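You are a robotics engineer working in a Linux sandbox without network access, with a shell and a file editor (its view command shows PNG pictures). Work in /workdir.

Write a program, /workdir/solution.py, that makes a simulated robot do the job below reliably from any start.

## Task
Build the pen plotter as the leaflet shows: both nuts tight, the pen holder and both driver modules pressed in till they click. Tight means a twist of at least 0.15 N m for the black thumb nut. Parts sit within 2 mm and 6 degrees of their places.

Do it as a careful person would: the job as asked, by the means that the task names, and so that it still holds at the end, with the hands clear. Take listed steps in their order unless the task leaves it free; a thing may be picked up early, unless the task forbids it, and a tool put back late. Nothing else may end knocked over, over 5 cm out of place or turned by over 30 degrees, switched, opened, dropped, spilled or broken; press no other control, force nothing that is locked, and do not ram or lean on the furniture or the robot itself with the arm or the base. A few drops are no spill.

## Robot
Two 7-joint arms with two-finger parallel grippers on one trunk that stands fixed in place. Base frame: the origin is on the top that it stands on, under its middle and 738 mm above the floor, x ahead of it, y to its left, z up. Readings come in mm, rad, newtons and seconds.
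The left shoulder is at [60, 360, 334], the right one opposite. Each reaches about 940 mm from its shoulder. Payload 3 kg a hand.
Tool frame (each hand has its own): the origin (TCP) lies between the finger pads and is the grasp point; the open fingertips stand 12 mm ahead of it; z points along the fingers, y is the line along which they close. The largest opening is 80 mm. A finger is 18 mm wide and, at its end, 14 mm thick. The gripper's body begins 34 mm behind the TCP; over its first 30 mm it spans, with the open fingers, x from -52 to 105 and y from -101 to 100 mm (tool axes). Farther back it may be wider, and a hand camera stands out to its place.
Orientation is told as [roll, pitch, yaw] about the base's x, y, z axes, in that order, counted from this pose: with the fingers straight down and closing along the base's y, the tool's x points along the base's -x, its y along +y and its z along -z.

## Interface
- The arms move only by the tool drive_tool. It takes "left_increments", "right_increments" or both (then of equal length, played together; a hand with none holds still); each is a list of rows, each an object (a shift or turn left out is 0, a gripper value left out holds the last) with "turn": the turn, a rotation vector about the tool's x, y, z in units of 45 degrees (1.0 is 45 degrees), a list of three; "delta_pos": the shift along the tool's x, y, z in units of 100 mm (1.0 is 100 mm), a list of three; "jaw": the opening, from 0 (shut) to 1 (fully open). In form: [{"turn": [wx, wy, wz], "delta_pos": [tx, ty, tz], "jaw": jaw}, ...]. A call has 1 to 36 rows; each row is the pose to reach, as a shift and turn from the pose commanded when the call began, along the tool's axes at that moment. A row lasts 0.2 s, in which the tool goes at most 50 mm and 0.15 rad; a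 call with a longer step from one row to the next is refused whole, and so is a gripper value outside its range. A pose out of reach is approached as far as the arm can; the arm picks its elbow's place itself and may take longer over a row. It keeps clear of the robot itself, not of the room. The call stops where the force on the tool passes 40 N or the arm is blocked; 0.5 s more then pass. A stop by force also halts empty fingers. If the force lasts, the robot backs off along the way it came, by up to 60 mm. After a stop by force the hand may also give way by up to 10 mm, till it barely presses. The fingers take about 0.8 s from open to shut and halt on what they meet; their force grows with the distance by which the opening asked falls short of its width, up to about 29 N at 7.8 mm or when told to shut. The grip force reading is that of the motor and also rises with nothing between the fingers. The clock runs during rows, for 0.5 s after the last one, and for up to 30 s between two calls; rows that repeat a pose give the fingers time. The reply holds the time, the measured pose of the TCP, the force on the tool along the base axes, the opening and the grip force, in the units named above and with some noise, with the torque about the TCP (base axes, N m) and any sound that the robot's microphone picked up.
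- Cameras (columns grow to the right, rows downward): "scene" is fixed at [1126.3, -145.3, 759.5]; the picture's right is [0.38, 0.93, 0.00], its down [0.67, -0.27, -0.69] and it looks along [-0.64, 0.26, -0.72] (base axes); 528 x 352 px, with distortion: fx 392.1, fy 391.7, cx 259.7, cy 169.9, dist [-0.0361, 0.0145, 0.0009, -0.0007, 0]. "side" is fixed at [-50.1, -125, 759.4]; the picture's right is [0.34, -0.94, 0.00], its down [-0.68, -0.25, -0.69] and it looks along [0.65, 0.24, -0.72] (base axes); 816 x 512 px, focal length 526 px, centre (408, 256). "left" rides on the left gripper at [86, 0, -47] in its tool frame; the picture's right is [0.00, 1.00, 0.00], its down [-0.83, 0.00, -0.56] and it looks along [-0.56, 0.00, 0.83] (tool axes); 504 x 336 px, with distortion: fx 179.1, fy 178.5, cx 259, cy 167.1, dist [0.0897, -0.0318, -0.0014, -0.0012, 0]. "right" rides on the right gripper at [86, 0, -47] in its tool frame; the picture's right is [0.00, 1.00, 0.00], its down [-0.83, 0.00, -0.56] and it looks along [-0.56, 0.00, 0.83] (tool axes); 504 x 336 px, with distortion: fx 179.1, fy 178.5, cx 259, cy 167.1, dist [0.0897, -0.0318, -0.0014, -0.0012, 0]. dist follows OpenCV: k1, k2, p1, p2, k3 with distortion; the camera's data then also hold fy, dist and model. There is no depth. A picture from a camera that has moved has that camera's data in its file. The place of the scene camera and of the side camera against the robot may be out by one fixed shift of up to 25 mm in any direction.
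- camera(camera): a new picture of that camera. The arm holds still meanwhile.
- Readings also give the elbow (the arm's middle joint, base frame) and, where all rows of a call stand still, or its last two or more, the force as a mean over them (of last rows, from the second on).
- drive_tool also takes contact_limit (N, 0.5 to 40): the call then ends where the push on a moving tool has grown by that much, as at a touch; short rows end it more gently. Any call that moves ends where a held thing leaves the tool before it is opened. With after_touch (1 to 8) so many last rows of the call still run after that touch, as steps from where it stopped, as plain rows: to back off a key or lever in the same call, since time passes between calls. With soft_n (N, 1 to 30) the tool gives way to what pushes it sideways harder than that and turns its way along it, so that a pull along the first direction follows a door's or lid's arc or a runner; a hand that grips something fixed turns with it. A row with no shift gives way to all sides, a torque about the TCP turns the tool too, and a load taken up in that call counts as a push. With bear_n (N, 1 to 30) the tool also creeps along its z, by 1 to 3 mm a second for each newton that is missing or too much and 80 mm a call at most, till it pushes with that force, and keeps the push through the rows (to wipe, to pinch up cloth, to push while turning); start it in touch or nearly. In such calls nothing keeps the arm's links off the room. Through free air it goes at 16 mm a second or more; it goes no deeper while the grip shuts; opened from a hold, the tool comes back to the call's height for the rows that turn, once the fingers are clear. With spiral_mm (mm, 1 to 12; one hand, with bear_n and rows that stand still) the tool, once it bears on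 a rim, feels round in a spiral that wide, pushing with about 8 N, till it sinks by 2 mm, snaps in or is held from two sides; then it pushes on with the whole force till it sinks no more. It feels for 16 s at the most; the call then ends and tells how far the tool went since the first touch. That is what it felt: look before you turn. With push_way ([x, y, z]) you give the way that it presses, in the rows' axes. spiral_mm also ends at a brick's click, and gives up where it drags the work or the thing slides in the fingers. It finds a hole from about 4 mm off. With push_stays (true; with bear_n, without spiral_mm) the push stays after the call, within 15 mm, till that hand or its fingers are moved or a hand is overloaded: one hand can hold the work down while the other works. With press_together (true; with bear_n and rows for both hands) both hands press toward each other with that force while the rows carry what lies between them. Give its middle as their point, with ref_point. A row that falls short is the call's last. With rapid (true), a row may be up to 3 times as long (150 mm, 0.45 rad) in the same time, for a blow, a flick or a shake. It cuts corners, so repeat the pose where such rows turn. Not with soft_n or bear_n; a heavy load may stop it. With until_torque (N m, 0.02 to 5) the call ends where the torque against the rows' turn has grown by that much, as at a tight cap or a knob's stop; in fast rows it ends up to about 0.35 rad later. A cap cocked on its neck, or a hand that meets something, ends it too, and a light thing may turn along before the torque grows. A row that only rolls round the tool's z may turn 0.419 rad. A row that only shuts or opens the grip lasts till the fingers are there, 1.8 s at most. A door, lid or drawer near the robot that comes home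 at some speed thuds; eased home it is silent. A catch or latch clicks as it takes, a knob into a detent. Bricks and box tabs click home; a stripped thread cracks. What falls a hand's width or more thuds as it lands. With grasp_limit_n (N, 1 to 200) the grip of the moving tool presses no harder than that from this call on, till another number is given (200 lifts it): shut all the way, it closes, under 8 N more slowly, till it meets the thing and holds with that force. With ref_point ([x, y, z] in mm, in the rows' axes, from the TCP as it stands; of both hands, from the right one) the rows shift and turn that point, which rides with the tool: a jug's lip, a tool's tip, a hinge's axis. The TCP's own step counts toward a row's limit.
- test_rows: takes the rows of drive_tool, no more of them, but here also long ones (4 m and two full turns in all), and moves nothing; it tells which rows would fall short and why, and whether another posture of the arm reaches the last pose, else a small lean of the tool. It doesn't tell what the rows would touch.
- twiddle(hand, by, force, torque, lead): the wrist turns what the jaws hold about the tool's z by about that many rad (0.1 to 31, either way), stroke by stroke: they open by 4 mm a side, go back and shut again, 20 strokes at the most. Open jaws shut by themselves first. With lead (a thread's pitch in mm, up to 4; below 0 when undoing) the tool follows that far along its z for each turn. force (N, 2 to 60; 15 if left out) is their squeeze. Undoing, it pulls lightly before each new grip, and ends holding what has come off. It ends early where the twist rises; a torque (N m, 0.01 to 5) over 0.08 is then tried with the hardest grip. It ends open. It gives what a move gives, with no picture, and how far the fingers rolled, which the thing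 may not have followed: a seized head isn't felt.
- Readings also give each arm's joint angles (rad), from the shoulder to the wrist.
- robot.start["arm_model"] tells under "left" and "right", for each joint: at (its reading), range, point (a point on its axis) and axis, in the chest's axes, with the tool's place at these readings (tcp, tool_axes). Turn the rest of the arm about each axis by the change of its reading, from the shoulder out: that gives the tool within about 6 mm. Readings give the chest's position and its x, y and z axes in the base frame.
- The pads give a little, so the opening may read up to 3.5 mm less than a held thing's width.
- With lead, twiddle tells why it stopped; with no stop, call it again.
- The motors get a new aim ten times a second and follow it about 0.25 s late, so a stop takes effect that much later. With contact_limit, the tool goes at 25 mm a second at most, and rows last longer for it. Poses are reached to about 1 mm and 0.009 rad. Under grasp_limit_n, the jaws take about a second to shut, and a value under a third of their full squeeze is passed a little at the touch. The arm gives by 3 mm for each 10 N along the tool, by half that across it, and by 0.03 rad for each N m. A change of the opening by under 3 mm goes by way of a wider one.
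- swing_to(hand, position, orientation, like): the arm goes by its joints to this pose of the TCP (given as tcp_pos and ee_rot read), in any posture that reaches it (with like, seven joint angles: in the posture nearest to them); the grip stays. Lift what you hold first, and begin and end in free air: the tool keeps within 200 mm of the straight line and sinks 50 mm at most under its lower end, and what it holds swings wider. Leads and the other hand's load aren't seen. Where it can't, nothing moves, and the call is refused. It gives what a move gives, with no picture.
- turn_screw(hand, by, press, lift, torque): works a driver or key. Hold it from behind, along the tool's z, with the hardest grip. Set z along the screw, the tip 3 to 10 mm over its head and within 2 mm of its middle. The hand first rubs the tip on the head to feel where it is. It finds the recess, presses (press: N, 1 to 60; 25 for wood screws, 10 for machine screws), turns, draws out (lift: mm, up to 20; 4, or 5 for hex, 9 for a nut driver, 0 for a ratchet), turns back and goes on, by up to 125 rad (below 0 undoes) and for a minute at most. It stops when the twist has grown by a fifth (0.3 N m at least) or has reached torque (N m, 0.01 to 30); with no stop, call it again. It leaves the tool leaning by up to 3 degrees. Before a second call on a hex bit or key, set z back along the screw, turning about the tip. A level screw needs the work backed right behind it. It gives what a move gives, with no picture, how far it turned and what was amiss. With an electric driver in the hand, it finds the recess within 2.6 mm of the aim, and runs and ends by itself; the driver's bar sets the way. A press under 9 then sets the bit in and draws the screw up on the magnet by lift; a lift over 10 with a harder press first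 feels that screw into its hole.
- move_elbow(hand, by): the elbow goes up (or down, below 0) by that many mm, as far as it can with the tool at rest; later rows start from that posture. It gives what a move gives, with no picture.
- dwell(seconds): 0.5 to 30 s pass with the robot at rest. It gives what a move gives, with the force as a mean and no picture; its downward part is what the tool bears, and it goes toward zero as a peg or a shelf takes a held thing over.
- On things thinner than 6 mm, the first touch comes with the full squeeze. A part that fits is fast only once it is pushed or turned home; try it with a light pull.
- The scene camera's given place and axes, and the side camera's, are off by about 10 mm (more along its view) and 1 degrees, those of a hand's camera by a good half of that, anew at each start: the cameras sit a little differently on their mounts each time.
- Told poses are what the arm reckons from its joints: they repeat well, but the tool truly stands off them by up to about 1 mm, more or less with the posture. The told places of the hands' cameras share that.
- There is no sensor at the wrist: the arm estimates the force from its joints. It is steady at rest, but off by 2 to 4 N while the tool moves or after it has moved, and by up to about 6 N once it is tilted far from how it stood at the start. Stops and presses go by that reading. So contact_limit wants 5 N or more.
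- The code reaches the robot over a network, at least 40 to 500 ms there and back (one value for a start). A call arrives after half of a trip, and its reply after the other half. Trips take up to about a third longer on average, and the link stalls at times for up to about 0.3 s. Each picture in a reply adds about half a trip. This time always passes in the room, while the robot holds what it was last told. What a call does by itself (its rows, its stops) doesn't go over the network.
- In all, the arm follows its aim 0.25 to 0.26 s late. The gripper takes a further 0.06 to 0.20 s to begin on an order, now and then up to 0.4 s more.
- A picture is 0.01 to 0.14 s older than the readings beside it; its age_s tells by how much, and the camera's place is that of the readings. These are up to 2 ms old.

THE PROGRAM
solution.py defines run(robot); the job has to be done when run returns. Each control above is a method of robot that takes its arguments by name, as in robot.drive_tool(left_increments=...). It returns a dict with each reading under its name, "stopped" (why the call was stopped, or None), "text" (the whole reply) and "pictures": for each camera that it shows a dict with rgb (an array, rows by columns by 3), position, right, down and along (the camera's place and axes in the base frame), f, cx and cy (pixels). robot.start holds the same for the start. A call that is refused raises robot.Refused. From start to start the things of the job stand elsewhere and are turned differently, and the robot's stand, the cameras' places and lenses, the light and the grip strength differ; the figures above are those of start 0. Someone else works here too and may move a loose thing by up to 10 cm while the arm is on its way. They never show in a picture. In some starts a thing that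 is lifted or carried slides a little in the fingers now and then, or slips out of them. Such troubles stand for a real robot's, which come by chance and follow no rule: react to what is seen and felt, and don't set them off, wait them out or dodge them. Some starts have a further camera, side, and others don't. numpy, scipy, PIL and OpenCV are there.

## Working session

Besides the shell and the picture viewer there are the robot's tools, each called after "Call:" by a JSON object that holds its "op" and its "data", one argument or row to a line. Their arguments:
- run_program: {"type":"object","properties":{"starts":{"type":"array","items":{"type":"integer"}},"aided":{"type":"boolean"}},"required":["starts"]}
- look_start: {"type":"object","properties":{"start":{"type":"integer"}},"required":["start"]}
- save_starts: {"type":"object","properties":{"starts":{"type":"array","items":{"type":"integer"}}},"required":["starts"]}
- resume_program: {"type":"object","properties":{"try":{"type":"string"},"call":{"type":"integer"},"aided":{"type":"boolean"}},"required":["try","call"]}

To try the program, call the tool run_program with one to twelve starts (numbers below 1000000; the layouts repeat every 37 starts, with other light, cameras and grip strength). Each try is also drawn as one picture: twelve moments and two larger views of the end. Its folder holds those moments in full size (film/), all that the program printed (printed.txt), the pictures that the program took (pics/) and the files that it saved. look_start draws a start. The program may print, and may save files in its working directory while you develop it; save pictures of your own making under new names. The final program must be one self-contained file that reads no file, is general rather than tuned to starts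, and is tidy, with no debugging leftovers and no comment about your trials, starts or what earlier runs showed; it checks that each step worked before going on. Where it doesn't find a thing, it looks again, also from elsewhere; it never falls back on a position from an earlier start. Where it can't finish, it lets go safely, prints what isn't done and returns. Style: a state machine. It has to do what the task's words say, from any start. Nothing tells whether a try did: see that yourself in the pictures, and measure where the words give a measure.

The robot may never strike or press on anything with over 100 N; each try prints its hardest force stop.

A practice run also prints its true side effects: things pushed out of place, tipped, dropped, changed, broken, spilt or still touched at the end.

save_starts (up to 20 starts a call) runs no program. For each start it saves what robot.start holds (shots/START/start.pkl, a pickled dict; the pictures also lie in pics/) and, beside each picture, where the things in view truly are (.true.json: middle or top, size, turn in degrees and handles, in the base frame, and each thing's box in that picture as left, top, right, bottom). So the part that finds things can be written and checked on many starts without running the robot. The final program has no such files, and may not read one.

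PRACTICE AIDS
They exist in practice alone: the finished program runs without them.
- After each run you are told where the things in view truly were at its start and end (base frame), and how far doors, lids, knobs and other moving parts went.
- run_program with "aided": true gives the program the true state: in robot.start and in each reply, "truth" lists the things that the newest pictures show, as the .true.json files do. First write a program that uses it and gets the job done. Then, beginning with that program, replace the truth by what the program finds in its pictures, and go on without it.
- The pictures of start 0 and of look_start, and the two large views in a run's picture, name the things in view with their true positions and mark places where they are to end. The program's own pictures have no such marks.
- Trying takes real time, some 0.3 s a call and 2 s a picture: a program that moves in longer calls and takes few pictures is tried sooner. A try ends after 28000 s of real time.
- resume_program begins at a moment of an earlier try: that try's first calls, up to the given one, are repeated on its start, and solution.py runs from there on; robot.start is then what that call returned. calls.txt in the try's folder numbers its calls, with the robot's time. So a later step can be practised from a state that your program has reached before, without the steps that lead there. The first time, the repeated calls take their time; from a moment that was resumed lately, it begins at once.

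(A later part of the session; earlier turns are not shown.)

```bash
cd /workdir; ls; wc -l src/*.py dev/*.py; cat build.sh; ls runs | tail -20
```

```text
__pycache__
build.sh
dev
pics
runs
shots
solution.py
src
src_v0
start0
v
    78 src/a_geometry.py
   162 src/b_shape.py
   182 src/c_parts.py
   186 src/d_fit.py
   151 src/e_arm.py
   135 src/f_find.py
   225 src/g_bench.py
   176 src/h_plan.py
   272 src/i_job.py
    16 dev/cam.py
    17 dev/col.py
    31 dev/col2.py
     9 dev/crop.py
    16 dev/det.py
   109 dev/hooks.py
    38 dev/lib0.py
    18 dev/m1.py
    15 dev/m2.py
    95 dev/m3.py
    12 dev/m4.py
    98 dev/m5.py
    40 dev/meas.py
     9 dev/mont.py
    51 dev/off.py
    18 dev/pl.py
    12 dev/q.py
     7 dev/truth.py
    19 dev/x1.py
  2197 total
#!/bin/bash
# usage: build.sh [checkpoint]  -> development build
cd /workdir; cat src/*.py dev/hooks.py > solution.py; echo "RESUME = '$1'" >> solution.py; python3 -m py_compile solution.py
003_start1
004_start0
005_start0
006_start0
007_start0
008_start0
009_start0
009_start1
009_start11
009_start13
009_start2
009_start5
009_start7
009_start9
010_start1
```

```bash
cd /workdir; cat src/a_geometry.py src/b_shape.py src/c_parts.py
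```

```text
import itertools
from collections import Counter
from dataclasses import dataclass
from functools import cached_property

import cv2
import numpy as np
from scipy import ndimage
from scipy.spatial import cKDTree
from scipy.spatial.transform import Rotation

# ----------------------------------------------------------------------------
# Poses: 4 x 4 matrices, lengths in mm, angles in degrees unless said otherwise
# ----------------------------------------------------------------------------

X, Y, Z = np.eye(3)
inv = np.linalg.inv
norm = np.linalg.norm


def frame(rotation, origin=(0, 0, 0)):
    T = np.eye(4)
    T[:3, :3], T[:3, 3] = rotation, origin
    return T


def pose(x=0, y=0, z=0, yaw=0, pitch=0, roll=0):
    return frame(Rotation.from_euler('xyz', [roll, pitch, yaw], degrees=True).as_matrix(), (x, y, z))


def from_twist(twist):
    """The pose of a shift (mm) followed by a rotation vector (rad)."""
    return frame(Rotation.from_rotvec(twist[3:]).as_matrix(), twist[:3])


def to_twist(T):
    return np.r_[T[:3, 3], Rotation.from_matrix(T[:3, :3]).as_rotvec()]


def apply(T, points):
    return np.asarray(points, float) @ T[:3, :3].T + T[:3, 3]


def shifted(T, shift):
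    return frame(T[:3, :3], T[:3, 3] + shift)


def raised(T, height):
    return shifted(T, Z * height)


def yaw_of(T):
    return np.degrees(np.arctan2(T[1, 0], T[0, 0]))


def lean_of(T):
    return np.degrees(np.arccos(np.clip(T[2, 2], -1, 1)))


def wrap(angle):
    return (angle + 180) % 360 - 180


def apart(A, B):
    """Distance and angle between two poses."""
    twist = to_twist(inv(A) @ B)
    return norm(twist[:3]), np.degrees(norm(twist[3:]))


def between(A, B, share):
    return A @ from_twist(to_twist(inv(A) @ B) * share)


def spread(shift, turn):
    """Standard deviations of a pose: three shifts (mm) and three turns (degrees)."""
    return np.r_[np.broadcast_to(shift, 3), np.radians(np.broadcast_to(turn, 3))]


# ----------------------------------------------------------------------------
# Shapes: coloured boxes and round bars, with the edges that a picture shows of them
# ----------------------------------------------------------------------------

EDGE_STEP = 1.5


class Shape:
    def __init__(self):
        self.boxes, self.box_colours = np.zeros((0, 2, 3)), []
        self.bars, self.bar_colours = [], []
        self.marks = []
        self.points = np.zeros((0, 3))
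        self.tangents = np.zeros((0, 3))

    def line(self, a, b, trim=1.5):
        a, b = np.array(a, float), np.array(b, float)
        length = norm(b - a)
        if length > 2 * trim + 1:
            steps = np.linspace(trim, length - trim, min(70, int(length / EDGE_STEP + 0.37)))
            self._add_edge(a + np.outer(steps / length, b - a), (b - a) / length)
        return self

    def rectangle(self, x, y, z, width, depth):
        corners = [(x + i * width / 2, y + j * depth / 2, z) for i, j in ((-1, -1), (1, -1), (1, 1), (-1, 1))]
        for k in range(4):
            self.line(corners[k - 1], corners[k])
        return self

    def circle(self, x, y, z, diameter):
        angles = np.linspace(0, 2 * np.pi, max(16, int(np.pi * diameter / EDGE_STEP)), endpoint=False)
        cos, sin, nil = np.cos(angles), np.sin(angles), 0 * angles
        self._add_edge(np.c_[cos, sin, nil] * diameter / 2 + (x, y, z), np.c_[-sin, cos, nil])
        return self

    def solid(self, colour, x, y, foot, top, width, depth):
        """A box without edges."""
        corners = [(x - width / 2, y - depth / 2, foot), (x + width / 2, y + depth / 2, top)]
        self.boxes = np.concatenate([self.boxes, [corners]])
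        self.box_colours.append(colour)
        return self

    def block(self, colour, x, y, foot, top, width, depth, foot_edge=True):
        self.solid(colour, x, y, foot, top, width, depth).rectangle(x, y, top, width, depth)
        return self.rectangle(x, y, foot, width, depth) if foot_edge else self

    def pocket(self, colour, x, y, foot, top, width, depth, wall, mouth=1.3):
        """Four walls round a hollow whose visible rim lies `mouth` under their top."""
        for side in (-1, 1):
            self.solid(colour, x + side * (width - wall) / 2, y, foot, top - mouth, wall, depth)
            self.solid(colour, x, y + side * (depth - wall) / 2, foot, top - mouth, width, wall)
            self.solid(colour, x + side * (width - 1) / 2, y, foot, top, 1, depth)
            self.solid(colour, x, y + side * (depth - 1) / 2, foot, top, width, 1)
        self.rectangle(x, y, top - mouth, width - 2 * wall, depth - 2 * wall)
        return self.rectangle(x, y, top, width, depth).rectangle(x, y, foot, width, depth)

    def bar(self, colour, start, axis, length, diameter, flanks=True):
        """A cylinder from `start` along the axis with that index."""
        self.bars.append((np.array(start, float), axis, length, diameter / 2, flanks))
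        self.bar_colours.append(colour)
        return self

    def drum(self, colour, foot, top, diameter):
        self.circle(0, 0, foot, diameter).circle(0, 0, top, diameter)
        return self.bar(colour, (0, 0, foot), 2, top - foot, diameter)

    def label(self, colour, x, y, z, width, depth):
        self.marks.append((colour, np.array([x, y, z]), np.array([width / 2, depth / 2, 0.1]), np.inf))
        return self.rectangle(x, y, z, width, depth)

    def hole(self, x, y, z, diameter):
        self.marks.append(('black', np.array([x, y, z]), np.array([diameter / 2, diameter / 2, 0.1]), 2))
        return self.circle(x, y, z, diameter)

    def _add_edge(self, points, tangents):
        self.points = np.vstack([self.points, points])
        self.tangents = np.vstack([self.tangents, np.broadcast_to(tangents, points.shape)])

    def edges(self, eye):
        """Points and tangents of all edges, the flanks of the bars as seen from `eye` included."""
        points, tangents = [self.points], [self.tangents]
        for start, axis, length, radius, flanks in self.bars:
            along = np.eye(3)[axis]
            toward = (eye - start) * (1 - along)
            distance = norm(toward)
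            if not flanks or distance < radius + 2:
                continue
            toward /= distance
            cos = radius / distance
            steps = np.linspace(1, length - 1, max(2, int(length / EDGE_STEP + 0.37)))
            for side in (-1, 1):
                flank = radius * (cos * toward + side * np.sqrt(1 - cos * cos) * np.cross(along, toward))
                points.append(start + flank + np.outer(steps, along))
                tangents.append(np.tile(along, (len(steps), 1)))
        return np.vstack(points), np.vstack(tangents)

    def depths(self, eye, rays, margin=0.0):
        """For each solid and ray from `eye`, the multiple of the ray at which it enters, or infinity."""
        rays = np.where(np.abs(rays) < 1e-9, 1e-9, rays)
        enter, leave = np.zeros((len(self.boxes), len(rays))), np.inf
        for k in range(3):
            a = (self.boxes[:, :1, k] - margin - eye[k]) / rays[:, k]
            b = (self.boxes[:, 1:, k] + margin - eye[k]) / rays[:, k]
            enter, leave = np.maximum(enter, np.minimum(a, b)), np.minimum(leave, np.maximum(a, b))
        depths = [np.where((0 < enter) & (enter < leave), enter, np.inf)]
        for start, axis, length, radius, _ in self.bars:
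            across = [k for k in range(3) if k != axis]
            offset, flat = (eye - start)[across], rays[:, across]
            square = (flat * flat).sum(1)
            middle = -(flat @ offset) / square
            half = np.sqrt(np.maximum(middle ** 2 - (offset @ offset - (radius + margin) ** 2) / square, 0))
            a = (start[axis] - margin - eye[axis]) / rays[:, axis]
            b = (start[axis] + length + margin - eye[axis]) / rays[:, axis]
            enter, leave = np.maximum(middle - half, np.minimum(a, b)), np.minimum(middle + half, np.maximum(a, b))
            depths.append(np.where((0 < enter) & (enter < leave), enter, np.inf))
        return np.vstack(depths)

    def hides(self, eye, points, margin):
        """Which of the points are hidden from `eye` by this shape, grown by `margin`."""
        rays = points - eye
        return self.depths(eye, rays, margin).min(0) < 1 - max(0.5, 3 * margin) / norm(rays, axis=1)

    def paint(self, eye, rays):
        """For each ray the index of the colour that it meets (-1 for none), and its depth."""
        depths = self.depths(eye, rays)
        depth = depths.min(0)
        hit = np.flatnonzero(np.isfinite(depth))
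        colours = np.full(len(rays), -1)
        palette = np.array([COLOURS.index(colour) for colour in self.box_colours + self.bar_colours])
        colours[hit] = palette[depths[:, hit].argmin(0)]
        points = eye + rays[hit] * depth[hit, None]
        for colour, middle, half, order in self.marks:
            colours[hit[norm((points - middle) / half, order, axis=1) < 1]] = COLOURS.index(colour)
        return colours, depth

    def cloud(self, step):
        """Points all over the shape's solids, about `step` apart."""
        def run(low, high):
            return np.linspace(low, high, int((high - low) / step) + 2)
        points = []
        for low, high in self.boxes:
            grid = np.stack(np.meshgrid(*map(run, low, high)), -1).reshape(-1, 3)
            points.append(grid[((grid == low) | (grid == high)).any(1)])
        for start, axis, length, radius, _ in self.bars:
            angles = np.linspace(0, 2 * np.pi, max(8, int(7 * radius / step)), endpoint=False)
            ring = np.roll(np.c_[0 * angles, np.cos(angles), np.sin(angles)], axis, 1) * radius
            points += [start + ring + k * np.eye(3)[axis] for k in run(0, length)]
        return np.vstack(points)

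    @cached_property
    def probes(self):
        """A few hundred points spread through the shape's outline, to sample its colours by."""
        points = self.cloud(np.ptp(self.cloud(50), axis=0).max() / 50)
        points = points[np.random.default_rng(0).permutation(len(points))[:300]]
        return points + 0.06 * (points.mean(0) - points)

    def distances(self, points):
        """How far each point lies outside the shape's boxes; below 0 inside."""
        outside = np.maximum(self.boxes[:, None, 0] - points, points - self.boxes[:, None, 1])
        return (norm(np.maximum(outside, 0), axis=2) + np.minimum(outside.max(2), 0)).min(0)


# ----------------------------------------------------------------------------
# The kit. Each part's frame has x to the right, y to the back and z up from its foot,
# as the part sits in the plotter; the base's origin lies on its top face.
# ----------------------------------------------------------------------------

# Each colour as ranges of warmth, greenness and brightness: logarithms, counted from the mat's.
TONES = {
    'mat': ((-0.04, 0.025), (-0.02, 0.02), (-0.6, 0.3)),
    'steel': ((0.05, 0.14), (-0.04, 0.02), (-0.55, 0.5)),
    'grey': ((0.05, 0.3), (-0.01, 0.04), (-0.9, 0.5)),
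    'slate': ((-0.1, 0.2), (-0.04, 0.1), (-3, -0.45)),
    'black': ((-0.4, 1.8), (-0.3, 0.5), (-3, -0.85)),
    'white': ((0, 0.18), (-0.04, 0.03), (0.27, 0.9)),
    'paper': ((0.11, 0.24), (-0.02, 0.04), (-0.7, 0.5)),
    'cream': ((0.23, 0.5), (0.045, 0.12), (-0.3, 0.5)),
    'teal': ((-0.7, -0.15), (0.06, 0.35), (-1.4, 0.2)),
    'red': ((0.3, 1.4), (-0.5, -0.09), (-1.3, 0.3)),
    'yellow': ((0.85, 2.3), (0.22, 0.8), (-1.4, 0.4)),
    'purple': ((-0.5, 0.25), (-0.8, -0.2), (-1.6, 0.2)),
    'blue': ((-1.5, -0.35), (-0.25, 0.02), (-1.4, 0.1)),
    'orange': ((0.45, 1.3), (-0.04, 0.11), (-0.6, 0.4)),
    'brass': ((0.2, 0.9), (0, 0.16), (-0.9, 0.2)),
    'wood': ((0.42, 0.9), (0.01, 0.12), (-1.1, 0.3)),
}
TONE_SOFTNESS = (0.025, 0.025, 0.15)
COLOURS = list(TONES)
MAT_TOP = 2.0
STUDS = ((-88, 30), (88, 30))


def base_shape():
    shape = Shape().block('steel', 0, 0, -12, -1, 212, 170).label('cream', -71, -70.9, -1, 60.4, 11.2)
    for x, y in ((-18, 57), (-18, -57), (44, -66.4), (88, -66.4)):
        shape.bar('steel', (x, y, 0), 2, 6, 5.2)
    for x, y in STUDS:
        shape.bar('steel', (x, y, 0), 2, 82, 5.8)
    return shape


def sled_shape():
    shape = Shape().block('slate', 0, 0, 0, 7.7, 56, 130).hole(-18, 57, 7.7, 6.6).hole(-18, -57, 7.7, 6.6)
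    shape.pocket('slate', 14, 48, 7.7, 13.7, 25, 25, 3).block('grey', -6, -18, 7.7, 21.6, 30, 40, False)
    shape.bar('grey', (-23, -48, 9.3), 1, 96, 3, False).bar('grey', (3, -48, 9.3), 1, 84, 3, False)
    return shape.bar('grey', (-6, -6, 21.6), 2, 5, 5).bar('grey', (-6, -30, 21.6), 2, 5, 5)


def motor_shape():
    shape = Shape().block('grey', 0, 0, 0.4, 17.3, 16.9, 16.9).label('orange', 0, 2, 17.3, 10.1, 8.2)
    return shape.bar('brass', (0, -59, 10), 1, 50, 2.9)


def bed_shape():
    shape = Shape().block('white', 0, 0, 0, 8.9, 58, 58)
    return shape.label('red', 0, 26, 8.9, 22, 4).label('red', 0, -26, 8.9, 22, 4)


def controller_shape():
    shape = Shape().block('red', 0, 0, 0, 8.8, 58, 42).hole(-22, -14, 8.8, 6).hole(22, -14, 8.8, 6)
    return shape.pocket('black', -14, 6, 8.8, 15.7, 19.2, 12.2, 2.3).pocket('black', 14, 6, 8.8, 15.7, 19.2, 12.2, 2.3)


def module_shape():
    shape = Shape().solid('black', 0, 0, 0, 7.3, 14, 7).block('purple', 0, 0, 7.3, 11.2, 20, 15)
    for k in range(-2, 3):
        shape.block('purple', 3.17 * k, 0, 11.2, 21, 1.4, 13, False)
    return shape


def spacer_shape():
    return Shape().drum('grey', 0, 63.8, 19.8).hole(0, 0, 63.8, 6.4).hole(0, 0, 0, 6.4)


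def gantry_shape():
    shape = Shape().block('teal', 0, 0, 0, 9.8, 202, 36).hole(-88, 0, 9.8, 6.7).hole(88, 0, 9.8, 6.7)
    shape.pocket('slate', 46, 5, 9.8, 15.8, 25, 25, 3).pocket('slate', -6, -6, 9.8, 19.8, 20, 14, 2.9)
    return shape.bar('grey', (-69, 14, 11.5), 0, 97, 3, False)


def nut_shape():
    return Shape().drum('slate', 5.3, 14.5, 24.2).bar('slate', (0, 0, 0), 2, 5.3, 14, False).hole(0, 0, 14.5, 6.2)


def holder_shape():
    return Shape().block('yellow', 0, 0, 10, 24, 22, 60).solid('yellow', 0, 23, 0, 10, 14, 8).hole(0, -19, 24, 10.5)


def pen_shape():
    shape = Shape().bar('blue', (0, 0, 8), 2, 55, 9.5).bar('blue', (0, 0, 0), 2, 8, 4, False)
    return shape.bar('blue', (0, 0, 63), 2, 29, 14.6).circle(0, 0, 63, 14.6).bar('blue', (0, 0, 92), 2, 3, 9, False)


def rack_shape():
    return Shape().block('wood', 0, 0, 0, 16, 100, 160).block('wood', 28, 29, 16, 40, 26, 26)


def leaflet_shape():
    return Shape().block('paper', 0, 148.5, -3, 0, 420, 297, False)


def hand_shape(gap):
    """The gripper in its tool frame; the first four boxes are the fingers."""
    shape = Shape()
    for side in (-1, 1):
        shape.solid('black', 0, side * (gap / 2 + 7), -6, 12, 19, 14)
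        shape.solid('grey', 0, side * (gap / 2 + 13), -34, -6, 23, 26)
    shape.solid('grey', 0, 0, -60, -34, 44, 204).solid('grey', 0, 0, -126, -60, 54, 208)
    shape.solid('grey', 0, 0, -126, -55, 66, 90).solid('grey', 0, 22, -170, -115, 88, 132)
    shape.solid('black', -40.5, 0, -84, -43, 25, 38)
    return shape.solid('black', 87.5, 0, -84, -46, 37, 26).solid('black', 52.5, 0, -98, -62, 55, 12)


@dataclass
class Pinch:
    """Where the fingers may take a part: closing along its x or y, their tips `floor` above its foot."""
    across: str
    width: float
    floor: float
    height: float
    shifts: tuple = (0,)
    cost: float = 0
    centre: tuple = (0, 0)


class Kind:
    """A sort of part. `rest` is how it lies as supplied, and it looks the same after a turn by `symmetry`."""

    def __init__(self, name, shape, rest, symmetry, pinches=()):
        self.name, self.shape, self.rest, self.symmetry, self.pinches = name, shape, rest, symmetry, pinches
        self.size = np.ptp(shape.cloud(50), axis=0).max()
        self.cloud = shape.cloud(np.clip(self.size / 40, 3, 8))
        self.middle = (self.cloud.min(0) + self.cloud.max(0)) / 2


ROUND = 0
ON_MAT = pose(z=MAT_TOP)
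BASE = Kind('base', base_shape(), pose(z=18), 360)
RACK = Kind('rack', rack_shape(), ON_MAT, 360)
LEAFLET = Kind('leaflet', leaflet_shape(), pose(z=4, roll=62.5), 360)
SLED = Kind('sled', sled_shape(), ON_MAT, 360, [Pinch('x', 56, 1.5, 5, (-8, -16, 0, -24)),
                                                Pinch('y', 40, 12, 17, cost=3, centre=(-6, -18))])
MOTOR = Kind('motor', motor_shape(), ON_MAT, 360, [Pinch('x', 18, 7.5, 12, (-1,)), Pinch('y', 18, 12.7, 15, cost=6)])
BED = Kind('bed', bed_shape(), ON_MAT, 180, [Pinch('x', 58, 1.5, 5, (0, -8, 8)), Pinch('y', 58, 1.5, 5, (0, -8, 8))])
CONTROLLER = Kind('controller', controller_shape(), ON_MAT, 360, [
    Pinch('y', 42, 1.5, 5, (0, -6, -12, -16)), Pinch('x', 58, 1.5, 5, (0, -6, 6))])
MODULE = Kind('module', module_shape(), pose(z=11), 180, [Pinch('x', 14, 12.2, 17), Pinch('y', 13, 12.2, 17)])
SPACER = Kind('spacer', spacer_shape(), ON_MAT, ROUND, [Pinch('y', 20, 46, 55)])
GANTRY = Kind('gantry', gantry_shape(), ON_MAT, 360, [Pinch('y', 36, 1.5, 6, (2, -8, 12))])
NUT = Kind('nut', nut_shape(), ON_MAT, ROUND, [Pinch('y', 24, 3, 10)])
HOLDER = Kind('holder', holder_shape(), pose(z=8), 360, [Pinch('x', 22, 12, 18, (14, 0, 20)), Pinch('y', 60, 12, 18)])
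PEN = Kind('pen', pen_shape(), pose(z=8), ROUND, [Pinch('y', 15, 70, 80)])
RACK_DEPTH = {MODULE: 8, HOLDER: 11, PEN: 36}


@dataclass
class Step:
    """A step of the leaflet: a part goes `stroke` mm down onto its `seat` in the frame of an earlier step's part."""
    name: str
    kind: Kind
    parent: str
    seat: np.ndarray
    stroke: float
    fastening: str = None


STEPS = [
    Step('sled', SLED, 'base', pose(), 6),
    Step('sled motor', MOTOR, 'sled', pose(14, 48, 8), 6),
    Step('paper bed', BED, 'sled', pose(-6, -18, 22), 6),
    Step('controller', CONTROLLER, 'base', pose(66, -52.4), 6),
    Step('right module', MODULE, 'controller', pose(14, 6, 9), 7, 'click'),
    Step('left module', MODULE, 'controller', pose(-14, 6, 9), 7, 'click'),
    Step('left spacer', SPACER, 'base', pose(*STUDS[0]), 82),
    Step('right spacer', SPACER, 'base', pose(*STUDS[1]), 82),
    Step('gantry', GANTRY, 'base', pose(0, 30, 64), 18),
    Step('left nut', NUT, 'base', pose(*STUDS[0], 74), 8, 'screw'),
    Step('right nut', NUT, 'base', pose(*STUDS[1], 74), 8, 'screw'),
    Step('gantry motor', MOTOR, 'gantry', pose(46, 5, 10, -90), 6),
    Step('pen holder', HOLDER, 'gantry', pose(-6, -29, 10), 10, 'click'),
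    Step('pen', PEN, 'pen holder', pose(0, -19, -39), 63),
]
```

```bash
cd /workdir; cat src/d_fit.py src/e_arm.py src/f_find.py
```

```text
# ----------------------------------------------------------------------------
# Measuring: shapes are fitted to the edges in the pictures
# ----------------------------------------------------------------------------

PIXEL_SPREAD = 1.0
LEAST_EDGE = 5.0


class Unknown:
    """A pose that is being estimated, with its prior; a spread of 0 holds that axis fixed."""

    def __init__(self, prior, deviations, start=None):
        self.prior = prior.copy()
        self.T = (prior if start is None else start).copy()
        self.deviations = np.maximum(deviations, 1e-6)
        self.error = self.deviations


def chained(links):
    """The product of a chain of poses and unknowns, and the frame of each unknown in it."""
    T, frames = np.eye(4), []
    for link in links:
        T = T @ (link.T if isinstance(link, Unknown) else link)
        if isinstance(link, Unknown):
            frames.append((link, T))
    return T, frames


class View:
    """A picture, its lens, and the chain of poses that leads to its camera."""

    def __init__(self, picture):
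        self.rgb = picture['rgb'].astype(np.float32)
        self.height, self.width = self.rgb.shape[:2]
        self.focal = np.array([picture['f'], picture.get('fy', picture['f'])])
        self.centre = np.array([picture['cx'], picture['cy']])
        self.distortion = np.array(picture.get('dist', np.zeros(5)), float)
        axes = np.column_stack([picture['right'], picture['down'], picture['along']])
        self.told = frame(Rotation.from_matrix(axes).as_matrix(), picture['position'])
        self.links = [self.told]
        self.hand = self.slack = None
        self.blockers = []
        self.tones = self.likeness = self.free = None

    @property
    def camera(self):
        return chained(self.links)[0]

    def pixels(self, points):
        """Pixel of each point (camera frame), and whether it lies in the picture."""
        depth = np.maximum(points[..., 2], 1e-3)
        x, y = points[..., 0] / depth, points[..., 1] / depth
        k1, k2, p1, p2, k3 = self.distortion
        r2 = np.minimum(x * x + y * y, 3.0)
        radial = 1 + r2 * (k1 + r2 * (k2 + r2 * k3))
        bent = np.stack([x * radial + 2 * p1 * x * y + p2 * (r2 + 2 * x * x),
                         y * radial + p1 * (r2 + 2 * y * y) + 2 * p2 * x * y], -1)
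        uv = bent * self.focal + self.centre
        inside = (r2 < 3.0) & (uv > 4).all(-1) & (uv < (self.width - 5, self.height - 5)).all(-1)
        return uv, inside

    def project(self, points):
        return self.pixels(apply(inv(self.camera), points))

    def sample(self, image, uv, method=cv2.INTER_LINEAR):
        uv = np.clip(uv, -1e3, 1e4).astype(np.float32)
        return cv2.remap(image, uv[..., 0], uv[..., 1], method, borderMode=cv2.BORDER_REPLICATE)


class Sight:
    """One shape, placed by a chain of poses, in one view; `others` (shape, chain) may hide it."""

    def __init__(self, view, shape, links, others=()):
        self.view, self.shape, self.links, self.others = view, shape, links, list(others)

    def to_camera(self):
        return inv(self.view.camera) @ chained(self.links)[0]

    def hidden(self, eye, points):
        """Which points of this shape lie behind other shapes."""
        hidden, T = np.zeros(len(points), bool), chained(self.links)[0]
        for shape, links in self.others + self.view.blockers:
            N = inv(chained(links)[0]) @ T
            hidden |= shape.hides(apply(N, eye), apply(N, points), 0.4)
        return hidden

    def choose_edges(self):
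        """Keeps the edge points that the view shows, clear of each other."""
        M = self.to_camera()
        eye = inv(M)[:3, 3]
        points, tangents = self.shape.edges(eye)
        uv, inside = self.view.pixels(apply(M, points))
        way = self.view.pixels(apply(M, points + 0.2 * tangents))[0] - uv
        keep = np.flatnonzero(inside & (norm(way, axis=1) > 0.04))
        keep = keep[~self.shape.hides(eye, points[keep], -0.15)]
        keep = keep[~self.hidden(eye, points[keep])]
        uv, way = uv[keep], way[keep] / norm(way[keep], axis=1)[:, None]
        normals = np.c_[-way[:, 1], way[:, 0]]
        clear = np.ones(len(keep), bool)
        if len(keep):
            i, j = cKDTree(uv).query_pairs(3.0, output_type='ndarray').T
            gap = np.abs(((uv[j] - uv[i]) * normals[i]).sum(1))
            crowded = (gap > 0.6) & (gap < 2.2) & (np.abs((way[i] * way[j]).sum(1)) > 0.95)
            clear[np.r_[i[crowded], j[crowded]]] = False
        self.chosen = keep[clear]
        self.points, self.normals = points[self.chosen], normals[clear]

    def match(self, reach):
        """Finds for each edge point the picture's edge within `reach` pixels across it."""
        self.choose_edges()
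        self.found, self.strength = np.zeros((0, 2)), np.zeros(0)
        if not len(self.points):
            return
        uv = self.view.pixels(apply(self.to_camera(), self.points))[0]
        steps = np.arange(-reach - 1, reach + 1.01, 0.5)
        across = uv[:, None] + steps[:, None] * self.normals[:, None]
        along = self.normals[:, None, ::-1] * (1, -1)
        profile = sum(self.view.sample(self.view.rgb, across + k * along, cv2.INTER_CUBIC) for k in (-1, 0, 1)) / 3
        slope = norm(profile[:, 2:] - profile[:, :-2], axis=2)
        left, middle, right = slope[:, :-2], slope[:, 1:-1], slope[:, 2:]
        steps = steps[2:-2]
        merit = np.sqrt(middle) * ((middle >= left) & (middle > right)) * np.exp(-(steps / reach) ** 2)
        best = np.arange(len(uv)), merit.argmax(1)
        fine = 0.25 * (right - left)[best] / np.maximum((2 * middle - left - right)[best], 1e-3)
        self.found = uv + (steps[best[1]] + np.clip(fine, -0.25, 0.25))[:, None] * self.normals
        self.strength = np.where(merit[best] > 0, middle[best], 0)

    def misfit(self, points=None):
        uv = self.view.pixels(apply(self.to_camera(), self.points if points is None else points))[0]
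        return ((uv - self.found) * self.normals).sum(1)

    def weights(self, misfit, scale):
        trust = np.clip((self.strength - LEAST_EDGE) / (3 * LEAST_EDGE), 0, 1)
        return trust / (1 + (misfit / scale) ** 2) ** 2 / PIXEL_SPREAD ** 2

    def gradients(self):
        """The misfit, and its derivative by the twist of each unknown that takes part."""
        T, movers = chained(self.links)
        misfit = self.misfit()
        slope = np.stack([self.misfit(self.points + 0.01 * axis) - misfit for axis in np.eye(3)], 1) / 0.01
        derivatives = []
        for sign, frames in ((1, movers), (-1, chained(self.view.links)[1])):
            for unknown, F in frames:
                N = inv(F) @ T
                g = sign * slope @ N[:3, :3].T
                derivatives.append((unknown, np.hstack([g, np.cross(apply(N, self.points), g)])))
        return misfit, derivatives

    def agreeing(self):
        """The number of edge points that lie on an edge of the picture."""
        return int(((np.abs(self.misfit()) < 0.8) & (self.strength > LEAST_EDGE)).sum()) if len(self.points) else 0


def agreement(sights):
    return sum(s.agreeing() for s in sights) / max(20, sum(len(s.points) for s in sights))


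def fit(sights, unknowns, reaches=(5, 3, 2, 1.5)):
    """Robust least squares over the unknowns; gives the share of edge points that agree."""
    slot = {id(u): slice(6 * k, 6 * k + 6) for k, u in enumerate(unknowns)}
    deviations = np.concatenate([u.deviations for u in unknowns])
    for reach in reaches:
        for sight in sights:
            sight.match(reach)
        for scale in (0.8 * reach, 0.5 * reach, 0.4 * reach):
            H = np.eye(len(deviations))
            b = np.concatenate([to_twist(inv(u.T) @ u.prior) for u in unknowns]) / deviations
            for sight in sights:
                if len(sight.points):
                    misfit, derivatives = sight.gradients()
                    J = np.zeros((len(misfit), len(deviations)))
                    for unknown, derivative in derivatives:
                        if id(unknown) in slot:
                            J[:, slot[id(unknown)]] += derivative * unknown.deviations
                    weighted = J.T * sight.weights(misfit, scale)
                    H += weighted @ J
                    b -= weighted @ misfit
            step = np.linalg.solve(H, b) * deviations
            for u in unknowns:
                u.T = u.T @ from_twist(step[slot[id(u)]])
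    errors = np.sqrt(np.diag(inv(H))) * deviations
    for u in unknowns:
        u.error = errors[slot[id(u)]]
    return agreement(sights)


# ----------------------------------------------------------------------------
# The arms
# ----------------------------------------------------------------------------

DOWN = frame(np.diag([-1.0, 1.0, -1.0]))
CAMERA = frame(np.column_stack([(0, 1, 0), (-0.82646, 0, -0.56299), (-0.56299, 0, 0.82646)]), (86, 0, -47))
WRIST = (0, 0, -207)
FULL_OPEN = 80.0
MOST_ROWS = 36
LIMIT_MARGIN = 0.08
TOUCH = 6.0


class Trouble(Exception):
    """A step didn't go as planned; the state machine decides what to do about it."""


def hand_pose(x, y, z, yaw=0, pitch=0):
    """A tool pose, counted from fingers down; a positive pitch lifts the hand's camera."""
    return pose(x, y, z, yaw, pitch) @ DOWN


def camera_at(x, y, z, yaw, pitch):
    """The tool pose that puts the hand's camera at a place."""
    tool = hand_pose(x, y, z, yaw, pitch)
    return shifted(tool, -tool[:3, :3] @ CAMERA[:3, 3])


def heading_of(tool):
    return np.degrees(np.arctan2(-tool[0, 1], tool[1, 1]))


class Arm:
    def __init__(self, robot, side):
        self.robot, self.side = robot, side
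        model = robot.start['arm_model'][side]
        chest = frame(np.array(robot.start['chest axes']).T, robot.start['chest position'])
        self.model_joints = np.array(model['at'])
        self.limits = np.array(model['range'])
        self.model_points = apply(chest, model['point'])
        self.model_axes = np.array([chest[:3, :3] @ axis / norm(axis) for axis in np.array(model['axis'])])
        self.model_tool = chest @ frame(Rotation.from_matrix(np.array(model['tool_axes']).T).as_matrix(), model['tcp'])
        self.shoulder = self.model_points[0]
        self.sense = np.sign(self.model_axes[0, 2])
        self.mount = Unknown(np.eye(4), spread((6, 6, 9), 0.7))
        self.calibrated = False
        self.load = self.load_gap = None
        self.read(robot.start)

    def read(self, reply, aim=None):
        """Takes in a reply; rows count from the pose last commanded, which `self.aim` keeps track of."""
        def reading(name):
            return np.array(reply[f'{self.side}_{name}'], float)
        self.tool = frame(Rotation.from_euler('xyz', reading('ee_rot')).as_matrix(), reading('tcp_pos')) @ DOWN
        self.joints, self.force = reading('joint angles'), reading('ft_force')
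        self.torque, self.gap = reading('wrist_torque'), float(reading('finger_gap'))
        self.aim = self.tool if aim is None or apart(aim, self.tool)[0] > 2 else between(aim, self.tool, 0.3)
        return reply

    def kinematics(self, joints):
        """The tool's pose, and a point and the direction of each joint's axis."""
        turns = Rotation.from_rotvec(self.model_axes * (joints - self.model_joints)[:, None]).as_matrix()
        T, points, axes = np.eye(4), [], []
        for turn, point, axis in zip(turns, self.model_points, self.model_axes):
            points.append(apply(T, point))
            axes.append(T[:3, :3] @ axis)
            T = T @ frame(turn, point - turn @ point)
        return T @ self.model_tool, np.array(points), np.array(axes)

    def elbow_side(self, points):
        """How far the elbow stands out of the upright plane through shoulder and wrist, and that plane's normal."""
        normal = np.cross(Z, points[5] - self.shoulder)
        normal *= np.sign(self.shoulder[1]) / norm(normal)
        return (points[3] - self.shoulder) @ normal, normal

    def bearing(self, tool):
        wrist = apply(tool, WRIST) - self.shoulder
        return np.degrees(np.arctan2(wrist[1], wrist[0]))

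    def heading(self, tool):
        """The hand's heading, in that turn of the wrist which lies within its range."""
        middle = self.bearing(tool) - self.sense * np.degrees(self.limits[6].mean())
        return middle + wrap(heading_of(tool) - middle)

    def posture(self, tool, seed=None):
        """Joint angles that reach a pose with the elbow as upright as may be, or None."""
        if norm(apply(tool, WRIST) - self.shoulder) > 810:
            return None
        low, high = self.limits[:, 0] + LIMIT_MARGIN, self.limits[:, 1] - LIMIT_MARGIN
        if seed is None:
            bearing = self.bearing(tool)
            seed = np.radians([self.sense * bearing, 23, 0, 115, 0, 43, self.sense * (bearing - self.heading(tool))])
        joints = np.clip(seed, low, high)
        for _ in range(40):
            reached, points, axes = self.kinematics(joints)
            side, normal = self.elbow_side(points)
            turn = Rotation.from_matrix(tool[:3, :3] @ reached[:3, :3].T).as_rotvec()
            error = np.r_[tool[:3, 3] - reached[:3, 3], 200 * turn, -0.02 * side]
            elbow = np.cross(axes, points[3] - points) @ normal * (np.arange(7) < 3)
            J = np.vstack([np.cross(axes, reached[:3, 3] - points).T, 200 * axes.T, 0.02 * elbow])
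            pull = J.T @ error
            J = J * ~(((joints <= low) & (pull < 0)) | ((joints >= high) & (pull > 0)))
            step = np.linalg.solve(J.T @ J + (4 + norm(error[:6])) * np.eye(7), J.T @ error)
            step *= min(1, 0.4 / (np.abs(step).max() + 1e-9))
            joints = np.clip(joints + step, low, high)
            if np.abs(step).max() < 2e-3:
                break
        distance, angle = apart(self.kinematics(joints)[0], tool)
        return joints if distance < 1.5 and angle < 0.7 and -190 < side < 70 and joints[3] > 0.52 else None

    def line(self, start, goal, step):
        """Poses `step` mm apart from `start` to `goal`, turning the way round that the wrist allows."""
        headings = self.heading(start), self.heading(goal)
        tilts = [pose(yaw=-heading) @ frame(T[:3, :3]) for heading, T in zip(headings, (start, goal))]
        angle = abs(headings[1] - headings[0]) + apart(*tilts)[1]
        count = max(1, int(np.ceil(apart(start, goal)[0] / step)), int(np.ceil(angle / min(7, step / 3))))
        return [pose(*(start[:3, 3] + share * (goal - start)[:3, 3]), np.interp(share, (0, 1), headings))
                @ between(*tilts, share) for share in np.arange(1, count + 1) / count]

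    def increments(self, poses, opening=None):
        jaw = {} if opening is None else {'jaw': float(np.clip(opening / FULL_OPEN, 0, 1))}
        return {f'{self.side}_increments': [
            {'delta_pos': (twist[:3] / 100).tolist(), 'turn': (twist[3:] / (np.pi / 4)).tolist(), **jaw}
            for twist in (to_twist(inv(self.aim) @ T) for T in poses)]}

    def drive(self, poses, opening=None, **options):
        """Plays the poses as rows, in as many calls as it takes, and gives the reply of the last call."""
        while True:
            count = next((k for k, T in enumerate(poses[:MOST_ROWS]) if k and apart(self.aim, T)[1] > 160), MOST_ROWS)
            batch, poses = poses[:count], poses[count:]
            reply = self.robot.drive_tool(**self.increments(batch, opening), **options)
            self.read(reply, None if reply['stopped'] else batch[-1])
            if not poses or reply['stopped'] or apart(self.tool, batch[-1])[0] > 8:
                return reply

    def move(self, *goals, step=30, opening=None, **options):
        """Goes through the goals by straight lines, or raises Trouble."""
        poses = [T for start, goal in zip((self.aim,) + goals, goals) for T in self.line(start, goal, step)]
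        reply = self.drive(poses + poses[-1:], opening, **options)
        distance, angle = apart(self.tool, goals[-1])
        if reply['stopped'] or distance > 4 or angle > 2:
            raise Trouble(f'the {self.side} hand did not arrive: {reply["stopped"] or "out of reach"}')

    def feel(self, goal, step, limit=TOUCH):
        """Goes toward the goal until it touches something, and tells whether it did."""
        return bool(self.drive(self.line(self.aim, goal, step), contact_limit=limit)['stopped'])

    def set_opening(self, opening):
        self.drive([self.aim], opening)


# ----------------------------------------------------------------------------
# Finding: the pictures' colours are laid on level planes and compared with each shape from above
# ----------------------------------------------------------------------------

BENCH = (100, 980, -150, 520)
TALLEST = 110
MAT_MIDDLE = (200, 850, -50, 280)


def tones_of(rgb):
    logs = np.log(cv2.GaussianBlur(rgb, (0, 0), 0.6) + 12)
    red, green, blue = np.moveaxis(logs, -1, 0)
    return np.dstack([red - blue, green - (red + blue) / 2, logs.mean(2)])


def grid_of(area, height, cell):
    xs, ys = np.meshgrid(np.arange(area[0], area[1], cell), np.arange(area[2], area[3], cell))
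    return np.dstack([xs, ys, np.full(xs.shape, float(height))])


def mat_hue(views):
    """Warmth and greenness of the mat: the commonest ones in the middle of the bench."""
    hues = []
    for view in views:
        uv, inside = view.project(grid_of(MAT_MIDDLE, MAT_TOP, 5))
        hues.append(view.sample(tones_of(view.rgb), uv)[inside, :2])
    hues = np.vstack(hues)
    counts = cKDTree(hues).query_ball_point(hues[::50], 0.012, return_length=True)
    return np.median(hues[norm(hues - hues[::50][counts.argmax()], axis=1) < 0.025], 0)


def resemblance(tones, colour, leeway=0):
    """1 where the tones are those of a colour, -1 where they aren't."""
    low, high = np.array(TONES[colour]).T
    inside = (np.minimum(tones - low, high - tones) + leeway) / TONE_SOFTNESS + 1
    return (2 * np.clip(inside, 0, 1).min(-1) - 1).astype(np.float32)


def likeness(view, colour):
    if colour not in view.likeness:
        view.likeness[colour] = resemblance(view.tones, colour)
    return view.likeness[colour]


def take_tones(view, hue):
    """Counts the view's tones from the mat's, and marks the pixels that the robot's own hand covers."""
    tones = tones_of(view.rgb)
    on_mat = norm(tones[..., :2] - hue, axis=2) < 0.02
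    brightness = np.percentile(tones[on_mat, 2], 60) if on_mat.mean() > 0.02 else np.log(165)
    view.tones, view.likeness = (tones - (*hue, brightness)).astype(np.float32), {}
    lens = np.array([[view.focal[0], 0, view.centre[0]], [0, view.focal[1], view.centre[1]], [0, 0, 1]])
    pixels = grid_of((1, view.width + 1, 1, view.height + 1), 0, 3)[..., :2]
    rays = cv2.undistortPoints(pixels.reshape(-1, 1, 2).copy(), lens, view.distortion)[:, 0]
    rays, free = np.c_[rays, np.ones(len(rays))], np.ones(len(rays), bool)
    for shape, links in view.blockers:
        N = inv(chained(links)[0]) @ view.camera
        free &= np.isinf(shape.depths(N[:3, 3], rays @ N[:3, :3].T, 2).min(0))
    view.free = cv2.resize(free.reshape(pixels.shape[:2]).astype(np.float32), (view.width, view.height))


class Layers:
    """How much each cell of a level plane looks like a colour, as a mean over some views."""

    def __init__(self, views, area, cell):
        self.views, self.area, self.cell = views, area, cell
        self.looks, self.maps = {}, {}

    def map(self, colour, height):
        if height not in self.looks:
            points, self.looks[height] = grid_of(self.area, height, self.cell), []
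            for view in self.views:
                uv, inside = view.project(points)
                nearness = (300 / np.maximum(norm(points - view.camera[:3, 3], axis=2), 150)) ** 3
                self.looks[height].append((uv.astype(np.float32), inside * view.sample(view.free, uv) * nearness))
        if (colour, height) not in self.maps:
            looks = list(zip(self.views, self.looks[height]))
            total = sum(weight * view.sample(likeness(view, colour), uv) for view, (uv, weight) in looks)
            self.maps[colour, height] = (total / (sum(weight for _, (_, weight) in looks) + 0.01)).astype(np.float32)
        return self.maps[colour, height]


def template(shape, rest):
    """A shape that lies in the pose `rest`, from above: groups of (colour, height, weight, points), rim included."""
    outline = apply(rest, shape.cloud(10))
    reach = np.abs(outline[:, :2]).max() + 14
    step = max(1.0, reach / 60)
    points = grid_of((-reach, reach, -reach, reach), 0, step)
    eye, N = np.array([0, 0, 1e5]), inv(rest)
    colours, depth = shape.paint(apply(N, eye), (points.reshape(-1, 3) - eye) @ N[:3, :3].T)
    colours = colours.reshape(points.shape[:2])
    heights = np.where(colours < 0, 0, 1e5 * (1 - depth.reshape(colours.shape)))
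    distance, nearest = ndimage.distance_transform_edt(colours < 0, step, return_indices=True)
    rim = (distance > 5) & (distance < 9 + step)
    layer = max(4.0, reach / 25)
    heights = np.round(np.where(rim, heights[tuple(nearest)] - 5, heights) / layer) * layer
    groups = []
    for cells, palette, share in ((colours >= 0, colours, 0.6), (rim, colours[tuple(nearest)], -0.4)):
        cells = cells & (heights < TALLEST)
        found = [(COLOURS[int(c)], h, points[cells & (palette == c) & (heights == h), :2])
                 for c, h in np.unique(np.c_[palette[cells], heights[cells]], axis=0)]
        weights = np.array([len(group[2]) for group in found]) ** 0.6
        weights *= weights > 0.1 * weights.max()
        groups += [(c, h, share * w / weights.sum(), xy) for (c, h, xy), w in zip(found, weights) if w]
    for (start, axis, length, *_), colour in zip(shape.bars, shape.bar_colours):
        if length > 0.5 * np.ptp(outline, axis=0).max() and abs(rest[2, axis]) > 0.9:
            cores = apply(rest, start + np.outer((0.3, 0.6, 0.9), length * np.eye(3)[axis]))
            groups += [(colour, round(core[2]), 0.1, core[None, :2]) for core in cores]
    total = sum(abs(group[2]) for group in groups)
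    return [(colour, height, weight / total, xy) for colour, height, weight, xy in groups]


def candidates(layers, shape, rest, yaws, count):
    """The poses, of `rest` turned and shifted over the layers' area, that match the colours best."""
    groups = template(shape, rest)
    half = int(max(norm(xy, axis=1).max() for *_, xy in groups) / layers.cell) + 2
    peaks = []
    for yaw in yaws:
        score, turn = 0, pose(yaw=yaw)[:2, :2]
        for colour, height, weight, xy in groups:
            kernel = np.zeros((2 * half + 1,) * 2, np.float32)
            cells = np.round(xy @ turn.T / layers.cell).astype(int) + half
            np.add.at(kernel, (cells[:, 1], cells[:, 0]), weight / len(xy))
            score = score + cv2.filter2D(layers.map(colour, height), -1, kernel, borderType=cv2.BORDER_CONSTANT)
        rows, columns = np.nonzero((score == cv2.dilate(score, np.ones((9, 9)))) & (score > 0))
        peaks += [(score[r, c], layers.area[0] + c * layers.cell, layers.area[2] + r * layers.cell, yaw)
                  for r, c in zip(rows, columns)]
    best = []
    for score, x, y, yaw in sorted(peaks, reverse=True):
        if all(np.hypot(x - u, y - v) > 14 or abs(wrap(yaw - turn)) > 50 for _, u, v, turn in best):
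            best.append((score, x, y, yaw))
            if len(best) == count:
                break
    return [(score, pose(x, y, 0, yaw) @ rest) for score, x, y, yaw in best]
```

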